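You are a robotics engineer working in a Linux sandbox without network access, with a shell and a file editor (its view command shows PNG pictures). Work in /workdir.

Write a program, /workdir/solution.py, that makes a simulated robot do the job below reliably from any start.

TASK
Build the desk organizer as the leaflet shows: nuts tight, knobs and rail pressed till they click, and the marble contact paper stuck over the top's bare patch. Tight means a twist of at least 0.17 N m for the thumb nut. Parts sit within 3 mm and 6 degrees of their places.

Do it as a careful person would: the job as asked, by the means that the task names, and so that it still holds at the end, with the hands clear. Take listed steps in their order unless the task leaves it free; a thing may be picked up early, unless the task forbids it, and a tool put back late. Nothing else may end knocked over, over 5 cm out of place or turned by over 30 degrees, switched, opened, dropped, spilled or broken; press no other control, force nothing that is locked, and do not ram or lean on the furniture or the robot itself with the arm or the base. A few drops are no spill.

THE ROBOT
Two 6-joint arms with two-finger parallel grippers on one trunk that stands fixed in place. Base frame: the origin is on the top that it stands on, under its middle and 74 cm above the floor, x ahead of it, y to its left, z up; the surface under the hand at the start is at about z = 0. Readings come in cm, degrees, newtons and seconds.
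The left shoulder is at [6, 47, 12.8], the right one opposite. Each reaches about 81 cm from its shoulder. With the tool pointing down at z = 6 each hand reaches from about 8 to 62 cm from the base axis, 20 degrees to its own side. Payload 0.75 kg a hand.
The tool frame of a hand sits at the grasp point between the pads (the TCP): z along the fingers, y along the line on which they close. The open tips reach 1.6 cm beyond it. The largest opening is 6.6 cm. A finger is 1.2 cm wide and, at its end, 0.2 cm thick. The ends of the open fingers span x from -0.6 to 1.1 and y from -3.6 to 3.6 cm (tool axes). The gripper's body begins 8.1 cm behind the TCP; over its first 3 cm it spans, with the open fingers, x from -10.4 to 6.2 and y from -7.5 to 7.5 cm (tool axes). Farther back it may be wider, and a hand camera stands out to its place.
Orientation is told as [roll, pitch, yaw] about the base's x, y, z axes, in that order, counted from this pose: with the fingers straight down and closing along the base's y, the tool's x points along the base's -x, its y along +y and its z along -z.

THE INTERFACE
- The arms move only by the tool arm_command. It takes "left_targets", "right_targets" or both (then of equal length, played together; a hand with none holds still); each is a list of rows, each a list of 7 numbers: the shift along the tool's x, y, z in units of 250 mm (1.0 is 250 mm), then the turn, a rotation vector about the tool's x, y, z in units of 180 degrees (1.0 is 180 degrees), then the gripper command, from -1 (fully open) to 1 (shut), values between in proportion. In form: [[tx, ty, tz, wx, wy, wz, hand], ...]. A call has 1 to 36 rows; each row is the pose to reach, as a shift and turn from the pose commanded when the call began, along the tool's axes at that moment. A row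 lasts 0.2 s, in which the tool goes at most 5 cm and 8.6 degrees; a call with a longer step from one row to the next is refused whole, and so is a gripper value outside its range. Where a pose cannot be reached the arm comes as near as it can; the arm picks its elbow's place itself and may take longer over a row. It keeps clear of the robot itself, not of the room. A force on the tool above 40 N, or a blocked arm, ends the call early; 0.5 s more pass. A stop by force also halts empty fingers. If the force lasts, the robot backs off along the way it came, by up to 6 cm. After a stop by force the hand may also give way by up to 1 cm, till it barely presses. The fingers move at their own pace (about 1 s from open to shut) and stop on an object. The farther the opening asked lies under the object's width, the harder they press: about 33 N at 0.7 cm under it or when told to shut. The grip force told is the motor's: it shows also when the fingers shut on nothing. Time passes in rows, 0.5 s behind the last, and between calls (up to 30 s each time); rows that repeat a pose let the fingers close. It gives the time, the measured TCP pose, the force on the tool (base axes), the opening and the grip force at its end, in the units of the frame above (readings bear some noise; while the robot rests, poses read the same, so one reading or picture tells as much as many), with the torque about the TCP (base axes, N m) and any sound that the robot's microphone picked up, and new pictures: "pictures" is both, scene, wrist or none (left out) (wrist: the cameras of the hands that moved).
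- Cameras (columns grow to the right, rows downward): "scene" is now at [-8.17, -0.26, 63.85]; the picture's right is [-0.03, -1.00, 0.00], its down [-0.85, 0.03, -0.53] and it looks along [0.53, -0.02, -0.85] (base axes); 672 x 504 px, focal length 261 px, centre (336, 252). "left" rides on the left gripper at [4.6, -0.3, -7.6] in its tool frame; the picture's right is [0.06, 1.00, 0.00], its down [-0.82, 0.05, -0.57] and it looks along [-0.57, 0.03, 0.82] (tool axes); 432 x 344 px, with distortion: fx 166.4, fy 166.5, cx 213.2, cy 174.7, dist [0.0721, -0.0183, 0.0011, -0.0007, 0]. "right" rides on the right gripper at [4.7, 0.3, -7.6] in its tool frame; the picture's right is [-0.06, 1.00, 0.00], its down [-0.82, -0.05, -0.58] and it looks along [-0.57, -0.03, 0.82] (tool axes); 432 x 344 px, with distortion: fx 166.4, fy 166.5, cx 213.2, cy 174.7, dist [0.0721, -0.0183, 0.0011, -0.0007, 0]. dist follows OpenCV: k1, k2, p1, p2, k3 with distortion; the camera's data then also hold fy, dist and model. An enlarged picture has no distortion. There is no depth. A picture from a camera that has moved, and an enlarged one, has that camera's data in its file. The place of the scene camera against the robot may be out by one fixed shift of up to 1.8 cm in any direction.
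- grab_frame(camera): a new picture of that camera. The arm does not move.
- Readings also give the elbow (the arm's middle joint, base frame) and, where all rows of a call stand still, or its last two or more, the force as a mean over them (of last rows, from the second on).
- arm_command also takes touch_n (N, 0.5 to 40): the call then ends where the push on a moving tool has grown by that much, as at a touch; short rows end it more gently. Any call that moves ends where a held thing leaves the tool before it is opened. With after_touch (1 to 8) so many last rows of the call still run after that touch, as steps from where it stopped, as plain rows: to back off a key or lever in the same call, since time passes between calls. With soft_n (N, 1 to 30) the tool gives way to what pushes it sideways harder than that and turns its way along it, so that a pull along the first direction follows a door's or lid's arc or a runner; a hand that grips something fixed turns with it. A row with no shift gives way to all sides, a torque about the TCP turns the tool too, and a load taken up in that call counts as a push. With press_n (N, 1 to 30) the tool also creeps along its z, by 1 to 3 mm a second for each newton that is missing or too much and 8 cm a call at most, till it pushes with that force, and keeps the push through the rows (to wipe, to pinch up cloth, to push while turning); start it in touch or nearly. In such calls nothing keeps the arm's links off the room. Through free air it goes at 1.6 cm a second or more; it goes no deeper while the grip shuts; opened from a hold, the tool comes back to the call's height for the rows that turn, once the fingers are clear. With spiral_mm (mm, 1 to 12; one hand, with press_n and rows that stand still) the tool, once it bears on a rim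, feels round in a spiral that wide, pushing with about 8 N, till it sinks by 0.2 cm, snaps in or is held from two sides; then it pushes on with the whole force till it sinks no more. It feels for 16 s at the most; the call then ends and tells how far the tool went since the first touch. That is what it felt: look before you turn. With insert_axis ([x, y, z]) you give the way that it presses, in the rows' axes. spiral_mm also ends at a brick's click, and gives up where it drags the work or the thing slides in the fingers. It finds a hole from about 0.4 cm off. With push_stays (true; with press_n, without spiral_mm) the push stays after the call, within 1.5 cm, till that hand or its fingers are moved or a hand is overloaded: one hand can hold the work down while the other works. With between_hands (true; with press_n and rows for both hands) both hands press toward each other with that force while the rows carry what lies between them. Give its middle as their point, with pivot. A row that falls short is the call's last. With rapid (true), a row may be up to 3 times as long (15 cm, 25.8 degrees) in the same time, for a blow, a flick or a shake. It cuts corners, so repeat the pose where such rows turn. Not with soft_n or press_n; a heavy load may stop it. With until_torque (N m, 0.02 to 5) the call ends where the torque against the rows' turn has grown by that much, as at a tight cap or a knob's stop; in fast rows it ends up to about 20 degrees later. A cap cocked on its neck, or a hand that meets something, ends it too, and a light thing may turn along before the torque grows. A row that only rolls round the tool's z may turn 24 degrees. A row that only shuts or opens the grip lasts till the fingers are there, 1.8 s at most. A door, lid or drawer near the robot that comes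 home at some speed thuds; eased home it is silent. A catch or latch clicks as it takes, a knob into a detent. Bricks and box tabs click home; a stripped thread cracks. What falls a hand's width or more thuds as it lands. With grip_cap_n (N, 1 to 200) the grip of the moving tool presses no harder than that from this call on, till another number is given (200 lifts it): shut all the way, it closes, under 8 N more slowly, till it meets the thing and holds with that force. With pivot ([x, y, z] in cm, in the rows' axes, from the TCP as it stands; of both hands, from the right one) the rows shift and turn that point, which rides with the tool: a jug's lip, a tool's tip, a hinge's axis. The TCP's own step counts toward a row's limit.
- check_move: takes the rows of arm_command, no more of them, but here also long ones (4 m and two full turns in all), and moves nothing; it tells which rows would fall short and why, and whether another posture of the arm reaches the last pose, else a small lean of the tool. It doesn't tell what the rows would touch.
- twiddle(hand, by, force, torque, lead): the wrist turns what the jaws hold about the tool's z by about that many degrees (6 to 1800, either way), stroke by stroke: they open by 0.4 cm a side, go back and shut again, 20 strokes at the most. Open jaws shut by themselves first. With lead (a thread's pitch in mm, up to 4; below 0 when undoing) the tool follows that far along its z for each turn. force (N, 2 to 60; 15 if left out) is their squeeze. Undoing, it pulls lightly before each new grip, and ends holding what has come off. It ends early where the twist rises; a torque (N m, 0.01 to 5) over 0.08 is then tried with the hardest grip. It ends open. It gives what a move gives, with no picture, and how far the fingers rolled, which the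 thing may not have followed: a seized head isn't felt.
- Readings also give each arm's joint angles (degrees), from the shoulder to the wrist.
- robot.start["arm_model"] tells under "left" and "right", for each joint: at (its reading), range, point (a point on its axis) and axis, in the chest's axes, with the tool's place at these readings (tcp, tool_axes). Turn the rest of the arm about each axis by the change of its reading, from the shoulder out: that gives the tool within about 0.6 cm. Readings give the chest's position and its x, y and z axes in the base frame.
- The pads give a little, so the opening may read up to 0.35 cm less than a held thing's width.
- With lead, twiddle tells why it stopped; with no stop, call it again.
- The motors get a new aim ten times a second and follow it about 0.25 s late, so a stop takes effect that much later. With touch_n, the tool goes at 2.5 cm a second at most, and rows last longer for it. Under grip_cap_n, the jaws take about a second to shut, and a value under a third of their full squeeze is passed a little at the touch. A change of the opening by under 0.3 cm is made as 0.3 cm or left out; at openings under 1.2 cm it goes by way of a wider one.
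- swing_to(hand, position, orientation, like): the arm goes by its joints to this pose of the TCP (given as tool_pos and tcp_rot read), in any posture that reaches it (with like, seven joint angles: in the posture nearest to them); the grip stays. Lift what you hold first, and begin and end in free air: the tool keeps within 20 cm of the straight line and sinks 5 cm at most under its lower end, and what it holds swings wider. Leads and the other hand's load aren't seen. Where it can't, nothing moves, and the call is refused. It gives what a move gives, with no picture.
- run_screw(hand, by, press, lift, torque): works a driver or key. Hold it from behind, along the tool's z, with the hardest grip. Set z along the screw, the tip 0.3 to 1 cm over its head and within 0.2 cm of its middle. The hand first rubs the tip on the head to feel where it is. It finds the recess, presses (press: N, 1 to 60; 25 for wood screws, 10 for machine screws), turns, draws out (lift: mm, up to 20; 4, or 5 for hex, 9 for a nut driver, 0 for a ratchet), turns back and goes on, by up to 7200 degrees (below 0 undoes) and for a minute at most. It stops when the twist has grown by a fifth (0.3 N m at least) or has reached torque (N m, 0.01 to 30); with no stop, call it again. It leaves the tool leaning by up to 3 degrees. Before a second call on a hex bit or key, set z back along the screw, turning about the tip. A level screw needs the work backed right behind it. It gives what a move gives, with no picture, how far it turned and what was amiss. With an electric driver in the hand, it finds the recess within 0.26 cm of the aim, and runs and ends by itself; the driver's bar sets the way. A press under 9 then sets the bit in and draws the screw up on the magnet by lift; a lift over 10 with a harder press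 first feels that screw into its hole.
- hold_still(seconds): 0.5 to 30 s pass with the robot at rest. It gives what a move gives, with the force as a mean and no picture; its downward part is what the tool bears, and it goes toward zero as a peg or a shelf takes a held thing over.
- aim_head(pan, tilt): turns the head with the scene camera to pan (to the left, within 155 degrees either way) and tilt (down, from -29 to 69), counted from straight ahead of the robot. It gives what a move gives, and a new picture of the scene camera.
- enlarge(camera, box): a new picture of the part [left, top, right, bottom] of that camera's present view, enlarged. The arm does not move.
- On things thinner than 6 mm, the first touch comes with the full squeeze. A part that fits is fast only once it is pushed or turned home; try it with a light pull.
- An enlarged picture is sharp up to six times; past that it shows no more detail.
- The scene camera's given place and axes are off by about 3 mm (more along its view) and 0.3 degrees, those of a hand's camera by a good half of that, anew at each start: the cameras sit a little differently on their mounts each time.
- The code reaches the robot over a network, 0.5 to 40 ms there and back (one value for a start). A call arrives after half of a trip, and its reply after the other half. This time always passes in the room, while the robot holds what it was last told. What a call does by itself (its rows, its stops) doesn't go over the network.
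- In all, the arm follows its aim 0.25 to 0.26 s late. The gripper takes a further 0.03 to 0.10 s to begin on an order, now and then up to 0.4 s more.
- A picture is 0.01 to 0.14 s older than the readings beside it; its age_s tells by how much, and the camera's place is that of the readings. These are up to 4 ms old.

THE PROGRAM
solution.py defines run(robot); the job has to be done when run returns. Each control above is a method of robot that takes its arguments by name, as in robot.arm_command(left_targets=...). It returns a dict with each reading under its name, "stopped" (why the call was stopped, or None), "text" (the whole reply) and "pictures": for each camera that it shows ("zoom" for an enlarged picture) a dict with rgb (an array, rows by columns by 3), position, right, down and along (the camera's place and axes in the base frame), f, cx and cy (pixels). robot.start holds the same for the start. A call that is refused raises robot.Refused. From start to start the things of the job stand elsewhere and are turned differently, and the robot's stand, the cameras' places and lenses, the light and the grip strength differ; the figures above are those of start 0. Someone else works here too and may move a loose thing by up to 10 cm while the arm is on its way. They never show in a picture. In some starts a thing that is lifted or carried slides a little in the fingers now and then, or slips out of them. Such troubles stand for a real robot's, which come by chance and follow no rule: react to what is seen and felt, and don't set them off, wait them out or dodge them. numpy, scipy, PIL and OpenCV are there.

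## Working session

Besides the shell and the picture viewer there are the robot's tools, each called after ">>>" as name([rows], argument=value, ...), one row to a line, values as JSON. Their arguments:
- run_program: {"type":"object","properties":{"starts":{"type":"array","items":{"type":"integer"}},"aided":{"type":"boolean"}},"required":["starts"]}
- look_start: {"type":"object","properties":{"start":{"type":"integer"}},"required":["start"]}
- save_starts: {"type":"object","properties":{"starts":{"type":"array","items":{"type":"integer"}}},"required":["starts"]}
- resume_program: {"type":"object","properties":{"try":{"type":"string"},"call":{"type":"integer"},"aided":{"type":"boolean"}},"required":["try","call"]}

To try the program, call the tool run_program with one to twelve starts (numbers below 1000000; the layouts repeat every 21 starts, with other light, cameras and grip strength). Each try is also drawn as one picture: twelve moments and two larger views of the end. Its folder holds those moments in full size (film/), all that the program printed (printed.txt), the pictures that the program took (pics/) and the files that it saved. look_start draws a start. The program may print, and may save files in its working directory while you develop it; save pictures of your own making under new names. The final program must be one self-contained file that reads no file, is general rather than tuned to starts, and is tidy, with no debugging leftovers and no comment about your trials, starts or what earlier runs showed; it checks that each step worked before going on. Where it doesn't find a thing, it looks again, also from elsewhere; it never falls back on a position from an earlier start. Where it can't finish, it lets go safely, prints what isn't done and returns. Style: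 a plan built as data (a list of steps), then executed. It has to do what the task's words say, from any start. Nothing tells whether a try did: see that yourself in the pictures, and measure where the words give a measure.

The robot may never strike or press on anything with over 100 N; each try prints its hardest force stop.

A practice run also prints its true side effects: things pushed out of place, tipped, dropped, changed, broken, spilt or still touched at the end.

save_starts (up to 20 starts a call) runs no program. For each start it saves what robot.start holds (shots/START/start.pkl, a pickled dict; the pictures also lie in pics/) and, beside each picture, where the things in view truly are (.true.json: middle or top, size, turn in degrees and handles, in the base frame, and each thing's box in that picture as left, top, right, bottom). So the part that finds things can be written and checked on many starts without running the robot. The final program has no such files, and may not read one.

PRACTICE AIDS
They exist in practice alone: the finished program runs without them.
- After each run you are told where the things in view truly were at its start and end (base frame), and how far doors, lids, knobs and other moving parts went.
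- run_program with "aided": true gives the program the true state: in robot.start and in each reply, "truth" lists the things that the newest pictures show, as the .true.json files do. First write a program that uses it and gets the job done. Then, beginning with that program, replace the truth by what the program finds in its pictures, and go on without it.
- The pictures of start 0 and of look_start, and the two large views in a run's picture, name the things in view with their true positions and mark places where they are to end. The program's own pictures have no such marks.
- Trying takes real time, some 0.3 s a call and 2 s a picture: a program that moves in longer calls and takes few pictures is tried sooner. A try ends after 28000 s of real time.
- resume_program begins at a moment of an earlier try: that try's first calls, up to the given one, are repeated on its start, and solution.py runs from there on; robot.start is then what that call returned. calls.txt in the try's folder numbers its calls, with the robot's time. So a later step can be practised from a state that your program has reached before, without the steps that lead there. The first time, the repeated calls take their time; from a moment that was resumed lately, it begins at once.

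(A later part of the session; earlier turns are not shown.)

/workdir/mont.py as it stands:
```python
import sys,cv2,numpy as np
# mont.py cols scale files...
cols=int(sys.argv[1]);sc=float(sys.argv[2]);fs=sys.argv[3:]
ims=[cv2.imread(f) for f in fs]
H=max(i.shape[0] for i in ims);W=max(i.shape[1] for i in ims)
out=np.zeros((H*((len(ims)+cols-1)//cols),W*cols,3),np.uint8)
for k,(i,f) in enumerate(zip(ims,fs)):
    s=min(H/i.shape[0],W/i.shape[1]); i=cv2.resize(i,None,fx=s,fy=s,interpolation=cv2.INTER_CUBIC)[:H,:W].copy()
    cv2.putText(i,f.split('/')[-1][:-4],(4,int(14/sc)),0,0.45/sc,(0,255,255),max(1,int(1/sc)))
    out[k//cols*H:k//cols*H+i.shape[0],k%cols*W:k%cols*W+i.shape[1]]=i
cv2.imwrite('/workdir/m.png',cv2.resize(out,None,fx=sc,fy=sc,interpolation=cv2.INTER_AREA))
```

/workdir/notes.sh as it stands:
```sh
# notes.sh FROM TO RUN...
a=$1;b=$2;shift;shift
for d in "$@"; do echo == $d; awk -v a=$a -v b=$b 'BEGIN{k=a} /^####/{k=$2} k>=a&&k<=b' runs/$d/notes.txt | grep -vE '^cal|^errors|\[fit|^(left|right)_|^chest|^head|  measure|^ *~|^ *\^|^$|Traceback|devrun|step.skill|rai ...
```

>>> run_program(starts=[0,1,9,10,15,16,17,18,2,3,4,5], aided=true)

```text
start 0: the program ran to its end; ended at 1540 s after 1166 calls; force stops 0; side effects: none; picture: runs/052_start0/film.png
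truly, at the start (base frame, cm): organizer base middle [32.0, 0.7, 4.2], turned -87.0 degrees; short upright middle [27.4, 40.1, 3.6], turned -81.0 degrees; short upright middle [29.4, 27.7, 3.6], turned -81.0 degrees; short upright middle [32.9, 34.6, 3.6], turned -81.0 degrees; back panel middle [37.5, 35.4, 3.6], turned -81.0 degrees; top panel middle [42.0, 36.1, 6.6], turned -81.0 degrees; little drawer middle [48.3, -28.7, 4.9], turned 103.0 degrees; little drawer middle [32.0, -45.2, 4.9], turned -179.0 degrees; tall cup middle [16.0, -27.1, 4.5], turned -104.0 degrees; short cup middle [8.9, -7.8, 2.3], turned -84.0 degrees; marble contact paper middle [35.8, -26.8, 6.0], turned -98.0 degrees; thumb nut middle [22.2, -8.1, 1.1], turned 173.0 degrees; thumb nut middle [63.0, -26.9, 1.1], turned 103.0 degrees; drawer knob middle [53.0, 30.0, 1.3], turned 25.0 degrees; drawer knob middle [19.3, 10.4, 1.3], turned 72.0 degrees; brass rail middle [49.3, -5.3, 2.1], turned 46.0 degrees
truly, at the end (base frame, cm): organizer base middle [30.2, 1.0, 4.2], turned -76.0 degrees; short upright middle [30.9, -3.6, 3.8], turned -166.0 degrees; short upright middle [27.0, 11.9, 3.8], turned -166.0 degrees; short upright middle [29.0, 4.1, 3.8], turned 14.0 degrees; back panel middle [34.3, 5.5, 3.8], turned -76.0 degrees; top panel middle [29.4, 4.3, 7.0], turned -76.0 degrees; little drawer middle [30.3, 0.2, 4.0], turned -75.0 degrees; little drawer middle [28.2, 8.1, 4.0], turned -77.0 degrees; tall cup middle [36.1, -10.4, 5.5], turned -121.0 degrees; short cup middle [30.4, -11.9, 3.3], turned -129.0 degrees; marble contact paper middle [28.3, 4.0, 7.4], turned -76.0 degrees; thumb nut middle [26.8, 14.2, 8.4], turned 180.0 degrees; thumb nut middle [31.9, -5.6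, 8.4], turned -63.0 degrees; drawer knob middle [25.0, -1.1, 4.0], turned -75.0 degrees; drawer knob middle [22.9, 6.9, 4.0], turned -77.0 degrees; brass rail middle [33.8, 5.5, 8.8], turned 105.0 degrees
press the right knob in FAILED the knob did not click call 1047
saved end call 1166 t 1539.4
real 2721 cpu 204

start 1: the program ran to its end; ended at 1508 s after 1114 calls; force stops 0; side effects: none; picture: runs/052_start1/film.png
truly, at the start (base frame, cm): organizer base middle [22.9, 2.7, 4.2], turned -12.0 degrees; short upright middle [24.3, 39.0, 3.6], turned -82.0 degrees; short upright middle [26.0, 26.5, 3.6], turned -82.0 degrees; short upright middle [29.7, 33.4, 3.6], turned -82.0 degrees; back panel middle [34.3, 34.0, 3.6], turned -82.0 degrees; top panel middle [38.8, 34.6, 6.6], turned -82.0 degrees; little drawer middle [57.3, -35.6, 4.9], turned -36.0 degrees; little drawer middle [49.2, -16.9, 4.9], turned 100.0 degrees; tall cup middle [13.6, -23.3, 4.5], turned 164.0 degrees; short cup middle [29.6, -42.4, 2.3], turned -7.0 degrees; marble contact paper middle [36.6, -23.1, 6.0], turned -96.0 degrees; thumb nut middle [20.5, -43.4, 1.1], turned 21.0 degrees; thumb nut middle [38.6, -42.3, 1.1], turned 145.0 degrees; drawer knob middle [20.2, -16.5, 1.3], turned -84.0 degrees; drawer knob middle [25.0, 16.9, 1.3], turned -5.0 degrees; brass rail middle [50.3, 24.1, 2.1], turned 96.0 degrees
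truly, at the end (base frame, cm): organizer base middle [28.3, 1.9, 4.2], turned -60.0 degrees; short upright middle [30.2, -2.3, 3.8], turned -150.0 degrees; short upright middle [22.3, 11.6, 3.8], turned -150.0 degrees; short upright middle [26.2, 4.6, 3.8], turned -150.0 degrees; back panel middle [30.8, 7.3, 3.8], turned -60.0 degrees; top panel middle [26.5, 4.9, 7.0], turned -60.0 degrees; little drawer middle [28.4, 1.3, 4.0], turned -60.0 degrees; little drawer middle [24.4, 8.3, 4.0], turned -60.0 degrees; tall cup middle [37.2, -7.5, 5.5], turned 133.0 degrees; short cup middle [32.1, -10.4, 3.3], turned -127.0 degrees; marble contact paper middle [25.8, 4.4, 7.4], turned -60.0 degrees; thumb nut middle [31.7, -4.0, 8.4], turned 68.0 degrees; thumb nut middle [21.5, 13.7, 8.4], turned 174.0 degrees; drawer knob middle [23.7, -1.4, 4.0], turned 120.0 degrees; drawer knob middle [19.6, 5.5, 4.0], turned 120.0 degrees; brass rail middle [30.5, 7.2, 8.8], turned 120.0 degrees
saved end call 1114 t 1507.2
real 2612 cpu 203

start 9: the program ran to its end; ended at 1548 s after 1146 calls; force stops 0; side effects: none; picture: runs/052_start9/film.png
truly, at the start (base frame, cm): organizer base middle [25.0, 3.5, 4.2], turned -106.0 degrees; short upright middle [34.3, 42.2, 3.6], turned -91.0 degrees; short upright middle [34.1, 29.6, 3.6], turned -91.0 degrees; short upright middle [38.8, 35.9, 3.6], turned -91.0 degrees; back panel middle [43.4, 35.8, 3.6], turned -91.0 degrees; top panel middle [48.0, 35.7, 6.6], turned -91.0 degrees; little drawer middle [59.3, -30.2, 4.9], turned -61.0 degrees; little drawer middle [40.4, -44.5, 4.9], turned -179.0 degrees; tall cup middle [31.5, -45.2, 4.5], turned -122.0 degrees; short cup middle [31.9,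 -26.4, 2.3], turned 83.0 degrees; marble contact paper middle [43.6, -25.8, 6.0], turned -87.0 degrees; thumb nut middle [21.7, -22.7, 1.1], turned 73.0 degrees; thumb nut middle [15.9, -24.6, 1.1], turned 141.0 degrees; drawer knob middle [52.2, -3.1, 1.3], turned 137.0 degrees; drawer knob middle [54.1, 23.5, 1.3], turned 43.0 degrees; brass rail middle [45.7, 17.1, 2.1], turned 176.0 degrees
truly, at the end (base frame, cm): organizer base middle [24.1, 4.6, 4.2], turned -106.0 degrees; short upright middle [22.5, 0.2, 3.8], turned 164.0 degrees; short upright middle [26.9, 15.6, 3.8], turned -16.0 degrees; short upright middle [24.7, 7.9, 3.8], turned -16.0 degrees; back panel middle [29.8, 6.5, 3.8], turned -106.0 degrees; top panel middle [25.1, 7.9, 7.0], turned -106.0 degrees; little drawer middle [25.9, 11.8, 4.0], turned -106.0 degrees; little drawer middle [23.7, 4.1, 4.0], turned -106.0 degrees; tall cup middle [23.6, -8.2, 5.5], turned -65.0 degrees; short cup middle [17.9, -6.7, 3.3], turned -98.0 degrees; marble contact paper middle [24.1, 8.1, 7.4], turned -107.0 degrees; thumb nut middle [27.8, 17.6, 8.4], turned 28.0 degrees; thumb nut middle [22.3, -2.0, 8.4], turned 170.0 degrees; drawer knob middle [18.5, 5.6, 4.0], turned 74.0 degrees; drawer knob middle [20.6, 13.4, 4.0], turned -106.0 degrees; brass rail middle [29.5, 6.6, 8.8], turned 74.0 degrees
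start the right nut FAILED the nut is not where it was call 414
tighten the nuts FAILED the fingers came off the nut call 614
slide the left drawer in FAILED the left arm was stopped: it fell short call 863
saved end call 1146 t 1547.3
real 2684 cpu 198

start 10: the program ran to its end; ended at 845 s after 545 calls; force stops 0; side effects: none; picture: runs/052_start10/film.png
truly, at the start (base frame, cm): organizer base middle [29.7, 0.9, 4.2], turned -89.0 degrees; short upright middle [26.9, 42.9, 3.6], turned -110.0 degrees; short upright middle [22.6, 31.0, 3.6], turned -110.0 degrees; short upright middle [29.1, 35.4, 3.6], turned -110.0 degrees; back panel middle [33.4, 33.8, 3.6], turned -110.0 degrees; top panel middle [37.7, 32.2, 6.6], turned -110.0 degrees; little drawer middle [52.0, -19.2, 4.9], turned -82.0 degrees; little drawer middle [62.8, -34.0, 4.9], turned -1.0 degrees; tall cup middle [19.5, -23.5, 4.5], turned -145.0 degrees; short cup middle [14.5, 4.0, 2.3], turned 60.0 degrees; marble contact paper middle [38.5, -26.0, 6.0], turned -86.0 degrees; thumb nut middle [32.3, -28.8, 1.1], turned 39.0 degrees; thumb nut middle [50.7, -47.8, 1.1], turned 111.0 degrees; drawer knob middle [40.6, -7.0, 1.3], turned 60.0 degrees; drawer knob middle [44.9, -9.1, 1.3], turned -16.0 degrees; brass rail middle [43.0, 12.6, 0.4], turned 64.0 degrees
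truly, at the end (base frame, cm): organizer base middle [29.9, 0.8, 4.2], turned -89.0 degrees; short upright middle [29.4, 4.2, 3.8], turned -179.0 degrees; short upright middle [29.3, 12.3, 3.8], turned -179.0 degrees; short upright middle [29.5, -3.7, 3.8], turned -179.0 degrees; back panel middle [34.7, 4.3, 3.8], turned 91.0 degrees; top panel middle [32.5, 33.1, 2.8], turned -111.0 degrees; little drawer middle [52.0, -19.2, 4.9], turned -82.0 degrees; little drawer middle [62.8, -34.0, 4.9], turned -1.0 degrees; tall cup middle [19.5, -23.5, 4.5], turned -145.0 degrees; short cup middle [14.5, 4.0, 2.3], turned 60.0 degrees; marble contact paper middle [38.5, -26.0, 6.0], turned -86.0 degrees; thumb nut middle [32.3, -28.8, 1.1], turned 39.0 degrees; thumb nut middle [50.7, -47.8, 1.1], turned 111.0 degrees; drawer knob middle [40.6, -7.0, 1.3], turned 60.0 degrees; drawer knob middle [44.9, -9.1, 1.3], turned -16.0 degrees; brass rail middle [43.0, 12.6, 0.4], turned 64.0 degrees
lay the top on FAILED the left arm was stopped: stopped in row 6 (left hand): the held thing left the tool; the commanded pose is no call 269
lay the top on FAILED no top is in sight and within reach call 317
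lay the top on FAILED no top is in sight and within reach call 362
lay the top on FAILED no top is in sight and within reach call 407
lay the top on FAILED no top is in sight and within reach call 452
lay the top on FAILED no top is in sight and within reach call 497
lay the top on FAILED no top is in sight and within reach call 542
NOT DONE 6 lay the top on
saved end call 545 t 844.5
real 1409 cpu 166

start 15: the program ran to its end; ended at 1628 s after 1209 calls; force stops 0; side effects: none; picture: runs/052_start15/film.png
truly, at the start (base frame, cm): organizer base middle [26.4, -4.1, 4.2], turned -90.0 degrees; short upright middle [20.8, 31.7, 3.6], turned -81.0 degrees; short upright middle [22.8, 19.3, 3.6], turned -81.0 degrees; short upright middle [26.4, 26.2, 3.6], turned -81.0 degrees; back panel middle [30.9, 26.9, 3.6], turned -81.0 degrees; top panel middle [35.4, 27.7, 6.6], turned -81.0 degrees; little drawer middle [9.7, -22.8, 4.9], turned -147.0 degrees; little drawer middle [35.6, -50.3, 4.9], turned -129.0 degrees; tall cup middle [20.5, -32.0, 4.5], turned -31.0 degrees; short cup middle [25.8, -24.5, 2.3], turned -174.0 degrees; marble contact paper middle [38.1, -29.4, 6.0], turned -98.0 degrees; thumb nut middle [24.7, -51.1, 1.1], turned 3.0 degrees; thumb nut middle [11.4, -0.6, 1.1], turned -110.0 degrees; drawer knob middle [49.0, -10.5, 1.3], turned 103.0 degrees; drawer knob middle [35.5, 0.7, 1.3], turned -132.0 degrees; brass rail middle [42.2, 9.8, 2.1], turned 164.0 degrees
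truly, at the end (base frame, cm): organizer base middle [26.9, -4.7, 4.2], turned -91.0 degrees; short upright middle [26.6, -1.3, 3.8], turned -1.0 degrees; short upright middle [26.4, -9.3, 3.8], turned 179.0 degrees; back panel middle [32.0, -1.5, 3.8], turned 89.0 degrees; top panel middle [27.0, -1.3, 7.0], turned -91.0 degrees; little drawer middle [26.9, 2.7, 4.0], turned -91.0 degrees; little drawer middle [26.8, -5.4, 4.0], turned -91.0 degrees; tall cup middle [29.6, -17.2, 5.5], turned -18.0 degrees; short cup middle [23.8, -17.2, 3.3], turned -176.0 degrees; marble contact paper middle [26.1, -1.2, 7.4], turned -92.0 degrees; thumb nut middle [26.8, -11.5, 8.4], turned 72.0 degrees; thumb nut middle [27.2, 8.9, 8.4], turned 135.0 degrees; drawer knob middle [21.5, 2.8, 4.0], turned -91.0 degrees; drawer knob middle [21.3, -5.3, 4.0], turned 89.0 degrees; brass rail middle [31.6, -1.4, 8.8], turned 89.0 degrees; kraft bag middle [37.8, 57.5, 6.4]
lay the top on FAILED the left arm does not reach that far call 297
lay the top on FAILED the left arm does not reach that far call 332
slide the right drawer in FAILED the fingers missed the drawer call 898
slide the right drawer in FAILED the fingers missed the drawer call 928
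slide the right drawer in FAILED the right arm was stopped: stopped in row 1 (right hand): the held thing left the tool; the commanded pose is  call 954
saved end call 1209 t 1627.2
real 2823 cpu 269

start 16: the program ran to its end; ended at 258 s after 226 calls; force stops 0; side effects: none; picture: runs/052_start16/film.png
truly, at the start (base frame, cm): organizer base middle [22.9, 0.6, 4.2], turned 86.0 degrees; short upright middle [26.5, 40.6, 3.6], turned -85.0 degrees; short upright middle [27.6, 28.1, 3.6], turned -85.0 degrees; short upright middle [31.6, 34.7, 3.6], turned -85.0 degrees; back panel middle [36.2, 35.1, 3.6], turned -85.0 degrees; top panel middle [40.8, 35.5, 6.6], turned -85.0 degrees; little drawer middle [37.9, -14.6, 4.9], turned -38.0 degrees; little drawer middle [43.5, -40.9, 4.9], turned 155.0 degrees; tall cup middle [0.8, -12.6, 4.5], turned 65.0 degrees; short cup middle [11.1, -7.8, 2.3], turned 89.0 degrees; marble contact paper middle [26.0, -31.0, 6.0], turned -75.0 degrees; thumb nut middle [19.2, -45.5, 1.1], turned -43.0 degrees; thumb nut middle [44.1, -31.1, 1.1], turned 135.0 degrees; drawer knob middle [35.8, -26.6, 1.3], turned 156.0 degrees; drawer knob middle [18.6, -20.7, 1.3], turned -148.0 degrees; brass rail middle [40.3, 12.1, 2.1], turned -90.0 degrees
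truly, at the end (base frame, cm): organizer base middle [30.1, 1.4, 5.6], turned -46.0 degrees; short upright middle [26.5, 40.6, 3.6], turned -85.0 degrees; short upright middle [27.6, 28.1, 3.6], turned -85.0 degrees; short upright middle [31.6, 34.7, 3.6], turned -85.0 degrees; back panel middle [36.2, 35.1, 3.6], turned -85.0 degrees; top panel middle [40.8, 35.5, 6.6], turned -85.0 degrees; little drawer middle [41.1, -22.5, 4.9], turned 20.0 degrees; little drawer middle [43.5, -40.9, 4.9], turned 155.0 degrees; tall cup middle [0.8, -12.6, 4.5], turned 65.0 degrees; short cup middle [11.1, -7.8, 2.3], turned 89.0 degrees; marble contact paper middle [26.0, -31.0, 6.0], turned -75.0 degrees; thumb nut middle [19.2, -45.5, 1.1], turned -43.0 degrees; thumb nut middle [44.1, -31.1, 1.1], turned 135.0 degrees; drawer knob middle [35.8, -26.6, 1.3], turned 156.0 degrees; drawer knob middle [18.6, -20.7, 1.3], turned -148.0 degrees; brass rail middle [40.3, 12.1, 2.1], turned -90.0 degrees
set out the base FAILED the base is not where it was put call 121
set out the base FAILED the base is not in sight call 138
set out the base FAILED the base is not in sight call 155
set out the base FAILED the base is not in sight call 172
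set out the base FAILED the base is not in sight call 189
set out the base FAILED the base is not in sight call 206
set out the base FAILED the base is not in sight call 223
NOT DONE 1 set out the base
saved end call 226 t 216.3
real 870 cpu 151

start 17: the program ran to its end; ended at 1595 s after 1161 calls; force stops 0; side effects: none; picture: runs/052_start17/film.png
truly, at the start (base frame, cm): organizer base middle [21.0, 0.2, 4.2], turned 102.0 degrees; short upright middle [23.0, 39.9, 3.6], turned -90.0 degrees; short upright middle [23.1, 27.3, 3.6], turned -90.0 degrees; short upright middle [27.7, 33.6, 3.6], turned -90.0 degrees; back panel middle [32.3, 33.6, 3.6], turned -90.0 degrees; top panel middle [36.9, 33.7, 6.6], turned -90.0 degrees; little drawer middle [52.7, -31.9, 4.9], turned -79.0 degrees; little drawer middle [20.9, -43.4, 4.9], turned -60.0 degrees; tall cup middle [6.4, -22.6, 4.5], turned 43.0 degrees; short cup middle [27.0, -29.7, 2.3], turned -140.0 degrees; marble contact paper middle [40.5, -28.0, 6.0], turned -108.0 degrees; thumb nut middle [34.8, -49.4, 1.1], turned -122.0 degrees; thumb nut middle [45.8, -13.5, 1.1], turned 52.0 degrees; drawer knob middle [41.3, -14.3, 1.3], turned 90.0 degrees; drawer knob middle [46.7, 15.3, 1.3], turned 41.0 degrees; brass rail middle [40.5, 0.0, 2.1], turned 92.0 degrees
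truly, at the end (base frame, cm): organizer base middle [29.2, -0.3, 4.2], turned -62.0 degrees; short upright middle [31.0, -4.6, 3.8], turned 28.0 degrees; short upright middle [23.5, 9.5, 3.8], turned -152.0 degrees; short upright middle [27.2, 2.4, 3.8], turned -152.0 degrees; back panel middle [31.9, 4.9, 3.8], turned -62.0 degrees; top panel middle [27.6, 2.7, 7.0], turned -62.0 degrees; little drawer middle [25.6, 6.0, 4.0], turned -62.0 degrees; little drawer middle [29.3, -1.1, 4.0], turned -62.0 degrees; tall cup middle [37.6, -9.9, 5.5], turned -4.0 degrees; short cup middle [32.4, -12.8, 3.3], turned 69.0 degrees; marble contact paper middle [26.8, 2.3, 7.4], turned -62.0 degrees; thumb nut middle [22.8, 11.7, 8.4], turned -91.0 degrees; thumb nut middle [32.4, -6.3, 8.4], turned 65.0 degrees; drawer knob middle [24.5, -3.7, 4.0], turned 118.0 degrees; drawer knob middle [20.7, 3.5, 4.0], turned -62.0 degrees; brass rail middle [31.7, 4.9, 8.8], turned -62.0 degrees
fit the back panel FAILED the back sits 4 mm and 11 degrees off its place call 283
saved end call 1161 t 1594.3
real 2630 cpu 205

start 18: the program ran to its end; ended at 1195 s after 934 calls; force stops 0; side effects: none; picture: runs/052_start18/film.png
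truly, at the start (base frame, cm): organizer base middle [22.6, 6.2, 4.2], turned -129.0 degrees; short upright middle [25.9, 42.3, 3.6], turned -92.0 degrees; short upright middle [25.5, 29.7, 3.6], turned -92.0 degrees; short upright middle [30.3, 35.8, 3.6], turned -92.0 degrees; back panel middle [34.9, 35.7, 3.6], turned -92.0 degrees; top panel middle [39.5, 35.6, 6.6], turned -92.0 degrees; little drawer middle [25.3, -31.1, 4.9], turned 100.0 degrees; little drawer middle [54.3, -37.3, 4.9], turned -28.0 degrees; tall cup middle [60.1, -26.8, 4.5], turned -174.0 degrees; short cup middle [32.5, -42.1, 2.3], turned 102.0 degrees; marble contact paper middle [35.3, -27.5, 6.0], turned -103.0 degrees; thumb nut middle [16.1, -16.1, 1.1], turned -44.0 degrees; thumb nut middle [16.6, -31.4, 1.1], turned -158.0 degrees; drawer knob middle [48.9, 28.4, 1.3], turned -61.0 degrees; drawer knob middle [17.2, -21.9, 1.3], turned 133.0 degrees; brass rail middle [49.0, -20.3, 2.1], turned 131.0 degrees
truly, at the end (base frame, cm): organizer base middle [30.2, 0.3, 4.2], turned -77.0 degrees; short upright middle [30.8, -4.3, 3.8], turned -167.0 degrees; short upright middle [27.2, 11.3, 3.8], turned -167.0 degrees; short upright middle [29.0, 3.4, 3.8], turned 13.0 degrees; back panel middle [34.1, 4.7, 3.8], turned -77.0 degrees; top panel middle [29.4, 3.6, 7.0], turned -77.0 degrees; little drawer middle [28.2, 7.4, 4.0], turned -76.0 degrees; little drawer middle [54.3, -37.3, 4.9], turned -28.0 degrees; tall cup middle [60.1, -26.8, 4.5], turned -174.0 degrees; short cup middle [32.5, -42.1, 2.3], turned 102.0 degrees; marble contact paper middle [28.5, 3.4, 7.4], turned -77.0 degrees; thumb nut middle [27.1, 13.5, 8.4], turned -119.0 degrees; thumb nut middle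 [31.7, -6.4, 8.4], turned -130.0 degrees; drawer knob middle [48.9, 28.4, 1.3], turned -61.0 degrees; drawer knob middle [17.2, -21.9, 1.3], turned 133.0 degrees; brass rail middle [33.9, 4.7, 8.8], turned -77.0 degrees
slide the right drawer in FAILED no drawer is in sight and within reach call 835
slide the right drawer in FAILED no drawer is in sight and within reach call 851
slide the right drawer in FAILED no drawer is in sight and within reach call 867
slide the right drawer in FAILED no drawer is in sight and within reach call 883
slide the right drawer in FAILED no drawer is in sight and within reach call 899
slide the right drawer in FAILED no drawer is in sight and within reach call 915
slide the right drawer in FAILED no drawer is in sight and within reach call 931
NOT DONE 13 slide the right drawer in
saved end call 934 t 1151.6
real 2121 cpu 206

start 2: the program ran to its end; ended at 1097 s after 885 calls; force stops 0; side effects: none; picture: runs/052_start2/film.png
truly, at the start (base frame, cm): organizer base middle [26.8, 2.0, 4.2], turned -90.0 degrees; short upright middle [17.8, 37.4, 3.6], turned -83.0 degrees; short upright middle [19.5, 24.9, 3.6], turned -83.0 degrees; short upright middle [23.2, 31.7, 3.6], turned -83.0 degrees; back panel middle [27.8, 32.3, 3.6], turned -83.0 degrees; top panel middle [32.3, 32.9, 6.6], turned -83.0 degrees; little drawer middle [46.3, -18.2, 4.9], turned -75.0 degrees; little drawer middle [20.2, -20.9, 4.9], turned -77.0 degrees; tall cup middle [31.9, -50.3, 4.5], turned -60.0 degrees; short cup middle [10.3, -0.2, 2.3], turned 20.0 degrees; marble contact paper middle [33.9, -26.2, 6.0], turned -89.0 degrees; thumb nut middle [16.4, 1.0, 1.1], turned -42.0 degrees; thumb nut middle [21.2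, -31.1, 1.1], turned 140.0 degrees; drawer knob middle [48.4, 10.5, 1.3], turned -152.0 degrees; drawer knob middle [48.9, -29.3, 1.3], turned -32.0 degrees; brass rail middle [41.7, 12.2, 0.4], turned 131.0 degrees
truly, at the end (base frame, cm): organizer base middle [27.2, 1.9, 4.2], turned -91.0 degrees; short upright middle [26.7, -2.8, 3.8], turned 179.0 degrees; short upright middle [27.0, 13.3, 3.8], turned 179.0 degrees; short upright middle [26.9, 5.2, 3.8], turned -1.0 degrees; back panel middle [32.2, 5.1, 3.8], turned 89.0 degrees; top panel middle [27.3, 5.3, 7.0], turned -91.0 degrees; little drawer middle [46.3, -18.2, 4.9], turned -75.0 degrees; little drawer middle [20.2, -20.9, 4.9], turned -77.0 degrees; tall cup middle [31.9, -50.3, 4.5], turned -60.0 degrees; short cup middle [10.3, -0.2, 2.3], turned 20.0 degrees; marble contact paper middle [26.4, 5.4, 7.4], turned -92.0 degrees; thumb nut middle [27.5, 15.5, 8.4], turned -180.0 degrees; thumb nut middle [27.0, -4.9, 8.4], turned 123.0 degrees; drawer knob middle [48.4, 10.5, 1.3], turned -152.0 degrees; drawer knob middle [48.9, -29.3, 1.3], turned -32.0 degrees; brass rail middle [41.7, 12.2, 0.4], turned 131.0 degrees
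tighten the nuts FAILED the fingers came off the nut call 620
press the rail in FAILED no rail is in sight and within reach call 719
press the rail in FAILED the rail is not where it was call 755
press the rail in FAILED the rail is not where it was call 776
press the rail in FAILED the rail is not where it was call 803
press the rail in FAILED the rail is not where it was call 826
press the rail in FAILED the rail is not where it was call 853
press the rail in FAILED the rail is not where it was call 880
NOT DONE 11 press the rail in
saved end call 885 t 1096.7
real 2167 cpu 360

start 3: the program ran to its end; ended at 491 s after 393 calls; force stops 0; side effects: none; picture: runs/052_start3/film.png
truly, at the start (base frame, cm): organizer base middle [31.5, -1.7, 4.2], turned -88.0 degrees; short upright middle [19.4, 37.2, 3.6], turned -106.0 degrees; short upright middle [16.0, 25.1, 3.6], turned -106.0 degrees; short upright middle [22.1, 29.9, 3.6], turned -106.0 degrees; back panel middle [26.6, 28.6, 3.6], turned -106.0 degrees; top panel middle [31.0, 27.4, 6.6], turned -106.0 degrees; little drawer middle [55.2, -21.9, 4.9], turned 141.0 degrees; little drawer middle [19.9, -41.1, 4.9], turned 102.0 degrees; tall cup middle [34.6, -52.6, 4.5], turned 68.0 degrees; short cup middle [19.3, -14.1, 2.3], turned -174.0 degrees; marble contact paper middle [26.9, -34.3, 6.0], turned -93.0 degrees; thumb nut middle [48.2, -18.3, 1.1], turned -2.0 degrees; thumb nut middle [42.7, -15.9, 1.1], turned -92.0 degrees; drawer knob middle [47.3, 33.3, 1.3], turned 178.0 degrees; drawer knob middle [48.0, 26.1, 1.3], turned 138.0 degrees; brass rail middle [45.4, -2.5, 3.2], turned -91.0 degrees
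truly, at the end (base frame, cm): organizer base middle [31.8, -1.9, 4.2], turned -88.0 degrees; short upright middle [31.5, -6.5, 3.8], turned -178.0 degrees; short upright middle [30.9, 9.5, 3.8], turned -178.0 degrees; short upright middle [31.3, 1.5, 3.8], turned 2.0 degrees; back panel middle [9.9, 25.9, 0.2], turned -114.0 degrees; top panel middle [31.0, 27.4, 6.6], turned -106.0 degrees; little drawer middle [55.2, -21.9, 4.9], turned 141.0 degrees; little drawer middle [19.9, -41.1, 4.9], turned 102.0 degrees; tall cup middle [34.6, -52.6, 4.5], turned 68.0 degrees; short cup middle [19.3, -14.1, 2.3], turned -174.0 degrees; marble contact paper middle [26.9, -34.3, 6.0], turned -93.0 degrees; thumb nut middle [48.2, -18.3, 1.1], turned -2.0 degrees; thumb nut middle [42.7, -15.9, 1.1], turned -92.0 degrees; drawer knob middle [47.3, 33.3, 1.3], turned 178.0 degrees; drawer knob middle [48.0, 26.1, 1.3], turned 138.0 degrees; brass rail middle [45.4, -2.5, 3.2], turned -91.0 degrees
fit the back panel FAILED the left arm does not reach that far call 271
fit the back panel FAILED the back is not where it was call 298
fit the back panel FAILED the back is not where it was call 330
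fit the back panel FAILED the fingers missed the back call 344
fit the back panel FAILED the fingers missed the back call 358
fit the back panel FAILED the fingers missed the back call 372
fit the back panel FAILED the fingers missed the back call 388
NOT DONE 5 fit the back panel
saved end call 393 t 491.2
real 972 cpu 96

start 4: the program ran to its end; ended at 1587 s after 1200 calls; force stops 0; side effects: none; picture: runs/052_start4/film.png
truly, at the start (base frame, cm): organizer base middle [32.2, -10.8, 4.2], turned -90.0 degrees; short upright middle [14.6, 26.1, 3.6], turned -66.0 degrees; short upright middle [19.8, 14.6, 3.6], turned -66.0 degrees; short upright middle [21.4, 22.2, 3.6], turned -66.0 degrees; back panel middle [25.6, 24.1, 3.6], turned -66.0 degrees; top panel middle [29.8, 26.0, 6.6], turned -66.0 degrees; little drawer middle [47.6, -34.3, 4.9], turned 77.0 degrees; little drawer middle [48.7, -46.7, 4.9], turned -143.0 degrees; tall cup middle [36.0, -54.0, 4.5], turned 13.0 degrees; short cup middle [20.4, 0.2, 2.3], turned 36.0 degrees; marble contact paper middle [35.6, -37.2, 6.0], turned -92.0 degrees; thumb nut middle [25.6, -42.4, 1.1], turned -57.0 degrees; thumb nut middle [18.3, -11.1, 1.1], turned 89.0 degrees; drawer knob middle [50.9, 10.5, 1.3], turned -81.0 degrees; brass rail middle [54.1, -5.2, 2.1], turned -84.0 degrees; peeling block middle [37.4, -37.2, 3.0], turned -92.0 degrees
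truly, at the end (base frame, cm): organizer base middle [24.7, -4.6, 4.2], turned -49.0 degrees; short upright middle [22.2, -2.3, 3.8], turned -139.0 degrees; short upright middle [16.9, 3.7, 3.8], turned -139.0 degrees; short upright middle [27.4, -8.4, 3.8], turned 41.0 degrees; back panel middle [26.2, 1.2, 3.8], turned -49.0 degrees; top panel middle [22.4, -2.0, 7.0], turned -49.0 degrees; little drawer middle [25.0, -5.3, 4.0], turned -49.0 degrees; little drawer middle [19.7, 0.9, 4.0], turned -50.0 degrees; tall cup middle [35.1, -12.1, 5.5], turned 68.0 degrees; short cup middle [30.7, -16.0, 3.3], turned 166.0 degrees; marble contact paper middle [21.6, -2.7, 7.4], turned -49.0 degrees; thumb nut middle [29.1, -9.7, 8.4], turned -16.0 degrees; thumb nut middle [15.8, 5.7, 8.4], turned -48.0 degrees; drawer knob middle [20.9, -8.8, 4.0], turned -49.0 degrees; drawer knob middle [15.6, -2.6, 4.0], turned 130.0 degrees; brass rail middle [25.9, 1.0, 8.8], turned -49.0 degrees
start the left nut FAILED the left arm was stopped: it fell short call 365
start the left nut FAILED the nut did not find its way in call 393
set the short cup in FAILED the short cup is not where it was call 1149
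saved end call 1200 t 1586.6
real 2750 cpu 195

start 5: the program ran to its end; ended at 1603 s after 1175 calls; force stops 0; side effects: none; picture: runs/052_start5/film.png
truly, at the start (base frame, cm): organizer base middle [32.5, -10.4, 4.2], turned -95.0 degrees; short upright middle [22.2, 32.4, 3.6], turned -95.0 degrees; short upright middle [21.0, 19.9, 3.6], turned -95.0 degrees; short upright middle [26.2, 25.7, 3.6], turned -95.0 degrees; back panel middle [30.8, 25.3, 3.6], turned -95.0 degrees; top panel middle [35.4, 24.9, 6.6], turned -95.0 degrees; little drawer middle [57.2, -35.3, 4.9], turned 53.0 degrees; little drawer middle [17.4, -32.8, 4.9], turned -77.0 degrees; tall cup middle [29.9, -37.4, 4.5], turned 86.0 degrees; short cup middle [22.8, -46.1, 2.3], turned -174.0 degrees; marble contact paper middle [40.8, -37.7, 6.0], turned -88.0 degrees; thumb nut middle [24.6, -30.9, 1.1], turned 119.0 degrees; thumb nut middle [6.7, -15.6, 1.1], turned -3.0 degrees; drawer knob middle [17.6, -17.3, 1.3], turned 42.0 degrees; drawer knob middle [21.9, -10.3, 1.3], turned -17.0 degrees; brass rail middle [52.0, -13.5, 0.4], turned 79.0 degrees
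truly, at the end (base frame, cm): organizer base middle [33.7, -11.0, 4.2], turned -28.0 degrees; short upright middle [37.5, -13.5, 3.8], turned 62.0 degrees; back panel middle [33.0, -5.1, 3.8], turned -29.0 degrees; top panel middle [30.7, -9.4, 7.0], turned -28.0 degrees; little drawer middle [34.1, -11.5, 4.0], turned -28.0 degrees; tall cup middle [29.9, -37.4, 4.5], turned 86.0 degrees; short cup middle [22.8, -46.1, 2.3], turned -174.0 degrees; marble contact paper middle [30.3, -10.3, 7.4], turned -29.0 degrees; thumb nut middle [39.7, -14.2, 8.4], turned 16.0 degrees; thumb nut middle [21.8, -4.5, 8.4], turned -77.0 degrees; drawer knob middle [13.4, 29.9, 1.3], turned 88.0 degrees; drawer knob middle [19.6, -32.3, 1.3], turned 4.0 degrees; brass rail middle [32.9, -5.4, 8.8], turned -28.0 degrees; kraft bag middle [42.8, 52.5, 6.4]; push pin tub middle [34.8, -73.0, 2.6], turned -80.0 degrees; peeling block middle [42.5, -37.6, 3.0], turned -88.0 degrees
press the left knob in FAILED the knob did not click call 964
press the left knob in FAILED the knob or its seat is not to be seen call 1011
press the left knob in FAILED the knob or its seat is not to be seen call 1050
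press the left knob in FAILED the knob or its seat is not to be seen call 1077
press the left knob in FAILED the knob or its seat is not to be seen call 1103
press the left knob in FAILED the knob or its seat is not to be seen call 1130
press the left knob in FAILED the knob or its seat is not to be seen call 1157
NOT DONE 14 press the left knob in
saved end call 1175 t 1603.3
real 2821 cpu 323
```

```bash
cd /workdir; sh notes.sh 6 6 052_start10 | head -20;  sh notes.sh 1 1 052_start16 | head -24; sh notes.sh 5 5 052_start3 | head -60; grep -n "left the tool" -B3 -A3 runs/052_start10/log.txt | cut -c1-250 | head -30
```

```text
== 052_start10
#### 6 lay the top on call 255 t 373.4 real 907 cpu 126
leg top True left 2.1 .44 [6.69 5.7 109.17 34.48 75.63 -114.74] [33.35 57.59 54.13 75.49 109.53 -34.01] []
 gripped top .73 [-.04 .07 .2 . -.34 .1]
 desk.travel(stop.arm, path[-1], opening, rest=1)
 arm.play(path, np.interp(rooms, [1.5, 4.5], [8, 24]), rest)
 raise (OutOfReach if "short" in reply["stopped"] else Trouble)(f"the {self.name} arm was stopped: {reply['stopped']}")
d_arm.Trouble: the left arm was stopped: stopped in row 6 (left hand): the held thing left the tool; the commanded pose is now the measured one
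 TRUE top [-32.25 3.16 2.8] yaw -22 tilt 180 [2.4, 3.2]
 job = Fitting(desk, kind, desk.base, seat)
 self.part, self.stop = fetch(desk, kind, site)
d_arm.Trouble: no top is in sight and within reach
 TRUE top [-32.25 3.16 2.8] yaw -22 tilt 180 [2.4, 3.2]
 job = Fitting(desk, kind, desk.base, seat)
 self.part, self.stop = fetch(desk, kind, site)
d_arm.Trouble: no top is in sight and within reach
 TRUE top [-32.25 3.16 2.8] yaw -22 tilt 180 [2.4, 3.2]
 job = Fitting(desk, kind, desk.base, seat)
 self.part, self.stop = fetch(desk, kind, site)
d_arm.Trouble: no top is in sight and within reach
== 052_start16
#### 1 set out the base call 79 t 137.1 real 534 cpu 83
trial [22.54 .48] 86.36 [.38 .4 .71 1.01 2.97 1.03 1.38 .05 25. 25. .03]
trial [24. 1.] -90.0 [1.22 25. 1.34 25. 1.51 .23 1.48 .09 25. 1.06 .04]
trial [22. -3.] -75.0 [25. 25. 25. 1.69 1.43 .27 2.56 .08 2.46 .98 .03]
trial [21. -4.] -60.0 [25. .42 3.76 .73 1.55 .32 1.98 .05 .72 1.1 .03]
trial [30. 1.] -45.0 [.39 .4 .96 .74 1.37 .24 1.57 .06 .95 1.03 .03]
leg base True right 7.11 .0 [72.91 51.33 44.85 -.45 83.44 -102.14] [56.28 39.46 67.16 -.46 73.02 12.57] ['drawer']
park drawer [37.65 -14.72] [41. -22.5]
 gripped drawer 4.66 [-.04 .12 .03 .22 -.42 .16]
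leg base True right 3.11 .0 [72.91 51.33 44.85 -.45 83.44 -102.14] [56.28 39.46 67.16 -.46 73.02 12.57] []
 gripped base .54 [-.08 .05 .09 -.09 .18 .07]
d_arm.Trouble: the base is not where it was put
 TRUE base [. . 5.6] yaw 0 tilt 6 [-.1, 11.4]
 check_base(desk)
 find_base(desk, desk.overview())
d_arm.Trouble: the base is not in sight
 TRUE base [. . 5.6] yaw 0 tilt 6 [-.1, 11.4]
 check_base(desk)
 find_base(desk, desk.overview())
d_arm.Trouble: the base is not in sight
 TRUE base [. . 5.6] yaw 0 tilt 6 [-.1, 11.4]
 check_base(desk)
 find_base(desk, desk.overview())
== 052_start3
#### 5 fit the back panel call 206 t 280.2 real 672 cpu 75
leg back True left 1.43 .0 [49.35 -2.48 126.74 .81 54.57 -56.57] [54.08 34.19 71.17 -.42 73.31 147.36] []
 gripped back .3 [-.01 .03 .13 .02 .25 -.11]
 seen [-.24 .76 2.96 -17.74 2.81 .28]
 lined [-.05 -. -.08 -.29 .15 .2]
 seen [-.3 .62 1.49 -18.08 4.31 .75]
 lined [.05 .09 -.13 -.1 .51 .23]
 lined [.06 .02 .13 .01 .54 .13]
 way dipped [-.42 -.14 -.19]
 way (-.45, .3, -.5, 18, 4) [-.42 -.05 -.44]
 way (-.45, .3, -.5, 18, 4) [-.42 -.04 -.43]
 way (-.45, .15, -.6, 1, 4) [-.64 -.04 -.79]
 way (.55, 0, -.5, 0, 4) [.36 .02 -.39]
 way (.55, 0, -.8, 0, 3.0) [.52 .01 -.59]
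 way (.3, 0, -1.2000000000000002, 0, 2.0) [.42 -.05 -.82]
 way (.1, 0, -1.35, 0, 2.0) [.4 -.07 -.73]
 way (.1, 0, -1.1, 0, 2.0) [.12 -. -.82]
 seen [.32 .02 .31 .21 -2.29 -.12]
 down [.42 .01 .65] [.43 .05 -.02]
 TRUE back [-3.13 4.81 4.2] yaw -180 tilt 2 [1.0, 7.3]
 seen [-.17 .66 2.62 -18.63 1.86 .9]
 lined [-.12 -. -.3 -.2 .47 .08]
 seen [-.41 .51 1.17 -17.48 4.02 .23]
 lined [.02 -.06 -.03 .49 -.16 .17]
 lined [-.02 -.01 .05 .3 .06 .16]
 way dipped [-.47 -.16 -.19]
 way (-.45, .45, -.5, 18, 4) [-.33 -.01 -.45]
 way (-.45, .45, -.5, 18, 4) [-.32 . -.45]
 way (-.45, .15, -.6, 1, 4) [-.41 -.01 -.83]
 way (.8500000000000001, 0, -.5, 0, 4) [.8 .07 -.43]
 way (.8500000000000001, 0, -.8, 0, 3.0) [.94 .1 -.66]
 way (.3, 0, -1.2000000000000002, 0, 2.0) [.63 .01 -.77]
 way (.1, 0, -1.35, 0, 2.0) [.55 -.06 -.71]
 way (.1, 0, -1.1, 0, 2.0) [.32 .04 -.73]
 seen [.48 .07 .33 .71 -2.4 -.01]
 down [.59 .1 .69] [.61 .11 -.02]
 TRUE back [-3.03 4.91 4.2] yaw -180 tilt 3 [1.0, 7.4]
 arm.move(lifted(arm.tool, 1.5), job.tool(tipped(-.45, inset, 1.0, WALL_LEAN, dip)), rest=1, speed=4)
 raise OutOfReach(f"the {self.name} arm does not reach that far")
d_arm.OutOfReach: the left arm does not reach that far
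 TRUE back [-3.03 4.91 4.2] yaw -180 tilt 3 [1.0, 7.4]
park back [21.64 52.8] [8. 27.]
leg back True left .75 .0 [78.67 -24.89 149.92 -.4 53.71 -40.75] [54.44 35.3 69.18 -.42 74.2 -32.27] []
 self.part, self.stop = fetch(desk, kind, site)
 pick(desk, part, take)
d_arm.Trouble: the back is not where it was
 TRUE back [-28.55 -20.92 .2] yaw -26 tilt 90 [.0, .4]
leg back True left 2.41 .0 [33.99 -7.68 132.73 .17 55.57 -70.9] [54.44 35.3 69.19 -.42 74.19 -32.28] []
 self.part, self.stop = fetch(desk, kind, site)
 pick(desk, part, take)
d_arm.Trouble: the back is not where it was
 TRUE back [-28.55 -20.92 .2] yaw -26 tilt 90 [.0, .4]
leg back True left 2.22 .0 [48.46 -2.83 127.41 -.68 54.75 124.18] [54.44 35.29 69.19 -.42 74.19 -32.29] []
 gripped back .0 [. .01 .04 -.07 .09 .44]
 self.part, self.stop = fetch(desk, kind, site)
 pick(desk, part, take)
d_arm.Trouble: the fingers missed the back
 TRUE back [-28.55 -20.92 .2] yaw -26 tilt 90 [.0, .4]
leg back True left 2.94 .11 [21.75 -9.92 136.44 17.75 52.74 -93.56] [50.78 27.11 84.54 10.37 55.44 -40.94] []
266-266 t384.0 arm_command {'left_targets': 2}  left joints allow a turn about the tool's z of: [60.0, -290.0]
267-267 t385.1 arm_command {'left_targets': 2}  left joints allow a turn about the tool's z of: [60.0, -290.0]
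268-268 t386.4 arm_command {'left_targets': 4}  left joints allow a turn about the tool's z of: [60.0, -280.0]
269:269 t388.7 arm_command {'left_targets': 19} stopped in row 6 (left hand): the held thing left the tool; the commanded pose is now the measured one left joints allow a turn about the tool's z of: [70.0, -270.0] | stopped in row 6 (left hand): the 
270-270 t388.7 enlarge {'camera': 'scene', 'box': [237, 199, 438, 350]}  
271-271 t388.7 grab_frame {'camera': 'scene'}  taken
272-272 t389.7 arm_command {'left_targets': 2}  left joints allow a turn about the tool's z of: [70.0, -270.0]
```

```bash
cd /workdir; ls runs/052_start10 runs/052_start10/film | head -60 | tr '\n' ' '; for r in 10 16 3; do ls runs/052_start$r | grep -i fail | head -2; done
```

```text
runs/052_start10: calls.txt end.pkl film film.png fits log.txt notes.txt pics printed.txt rec s0.pkl s1.pkl s2.pkl s3.pkl s4.pkl s5.pkl s6.pkl snap solution.py  runs/052_start10/film: 00_0s.png 01_43s.png 02_108s.png 03_165s.png 04_218s.png 05_277s.png 06_373s.png 07_470s.png 08_619s.png 09_694s.png 10_812s.png 11_845s.png 
```

```bash
cd /workdir; f=""; for r in 10 16 3 5; do f="$f runs/052_start$r/snap/$(ls runs/052_start$r/snap | head -1)"; done; python3 mont.py 2 1 $f; sh notes.sh 6 6 049_start8 | head -8; grep -h "left the tool" runs/0[345]*/log.txt | cut -c1-100 | head -20; grep -l "left the tool" runs/*/log.txt
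```

```text
== 049_start8
#### 6 lay the top on call 281 t 351.2 real 725 cpu 78
leg top True left 3.21 1.4 [-.99 26.11 85.44 39.67 88.72 -121.83] [29.43 51.91 67.35 73.92 99.33 -39.24] []
 gripped top .74 [.07 -.02 .01 .16 .06 -.06]
 desk.travel(stop.arm, path[-1], opening, rest=1)
 arm.play(path, np.interp(rooms, [1.5, 4.5], [8, 24]), rest)
d_arm.Trouble: the left arm was stopped: stopped in row 6 (left hand): the held thing left the tool; the commanded pose is now the measured one
 TRUE top [-35.68 6.24 2.8] yaw -21 tilt 180 [2.4, 3.2]
493 t577.4 arm_command {'right_targets': 12} stopped in row 9 (right hand): the held thing left the 
543 t690.2 arm_command {'left_targets': 2} stopped in row 2 (left hand): the held thing left the too
1075 t1345.6 arm_command {'right_targets': 27} stopped in row 25 (right hand): the held thing left t
1344 t1689.8 arm_command {'left_targets': 2} stopped in row 2 (left hand): the held thing left the t
590 t734.8 arm_command {'left_targets': 2} stopped in row 2 (left hand): the held thing left the too
745 t916.1 arm_command {'right_targets': 2} stopped in row 2 (right hand): the held thing left the t
293 t364.3 arm_command {'left_targets': 19} stopped in row 6 (left hand): the held thing left the to
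269 t388.7 arm_command {'left_targets': 19} stopped in row 6 (left hand): the held thing left the to
954 t1269.6 arm_command {'right_targets': 26} stopped in row 1 (right hand): the held thing left the
608 t772.9 arm_command {'right_targets': 2} stopped in row 2 (right hand): the held thing left the t
runs/019_start0/log.txt
runs/020_start0/log.txt
runs/024_start0/log.txt
runs/032_start0/log.txt
runs/049_start13/log.txt
runs/049_start14/log.txt
runs/049_start5/log.txt
runs/049_start8/log.txt
runs/052_start10/log.txt
runs/052_start15/log.txt
runs/052_start9/log.txtTraceback (most recent call last):
  File "/workdir/mont.py", line 5, in <module>
    H=max(i.shape[0] for i in ims);W=max(i.shape[1] for i in ims)
  File "/workdir/mont.py", line 5, in <genexpr>
    H=max(i.shape[0] for i in ims);W=max(i.shape[1] for i in ims)
          ^^^^^^^
AttributeError: 'NoneType' object has no attribute 'shape'
```

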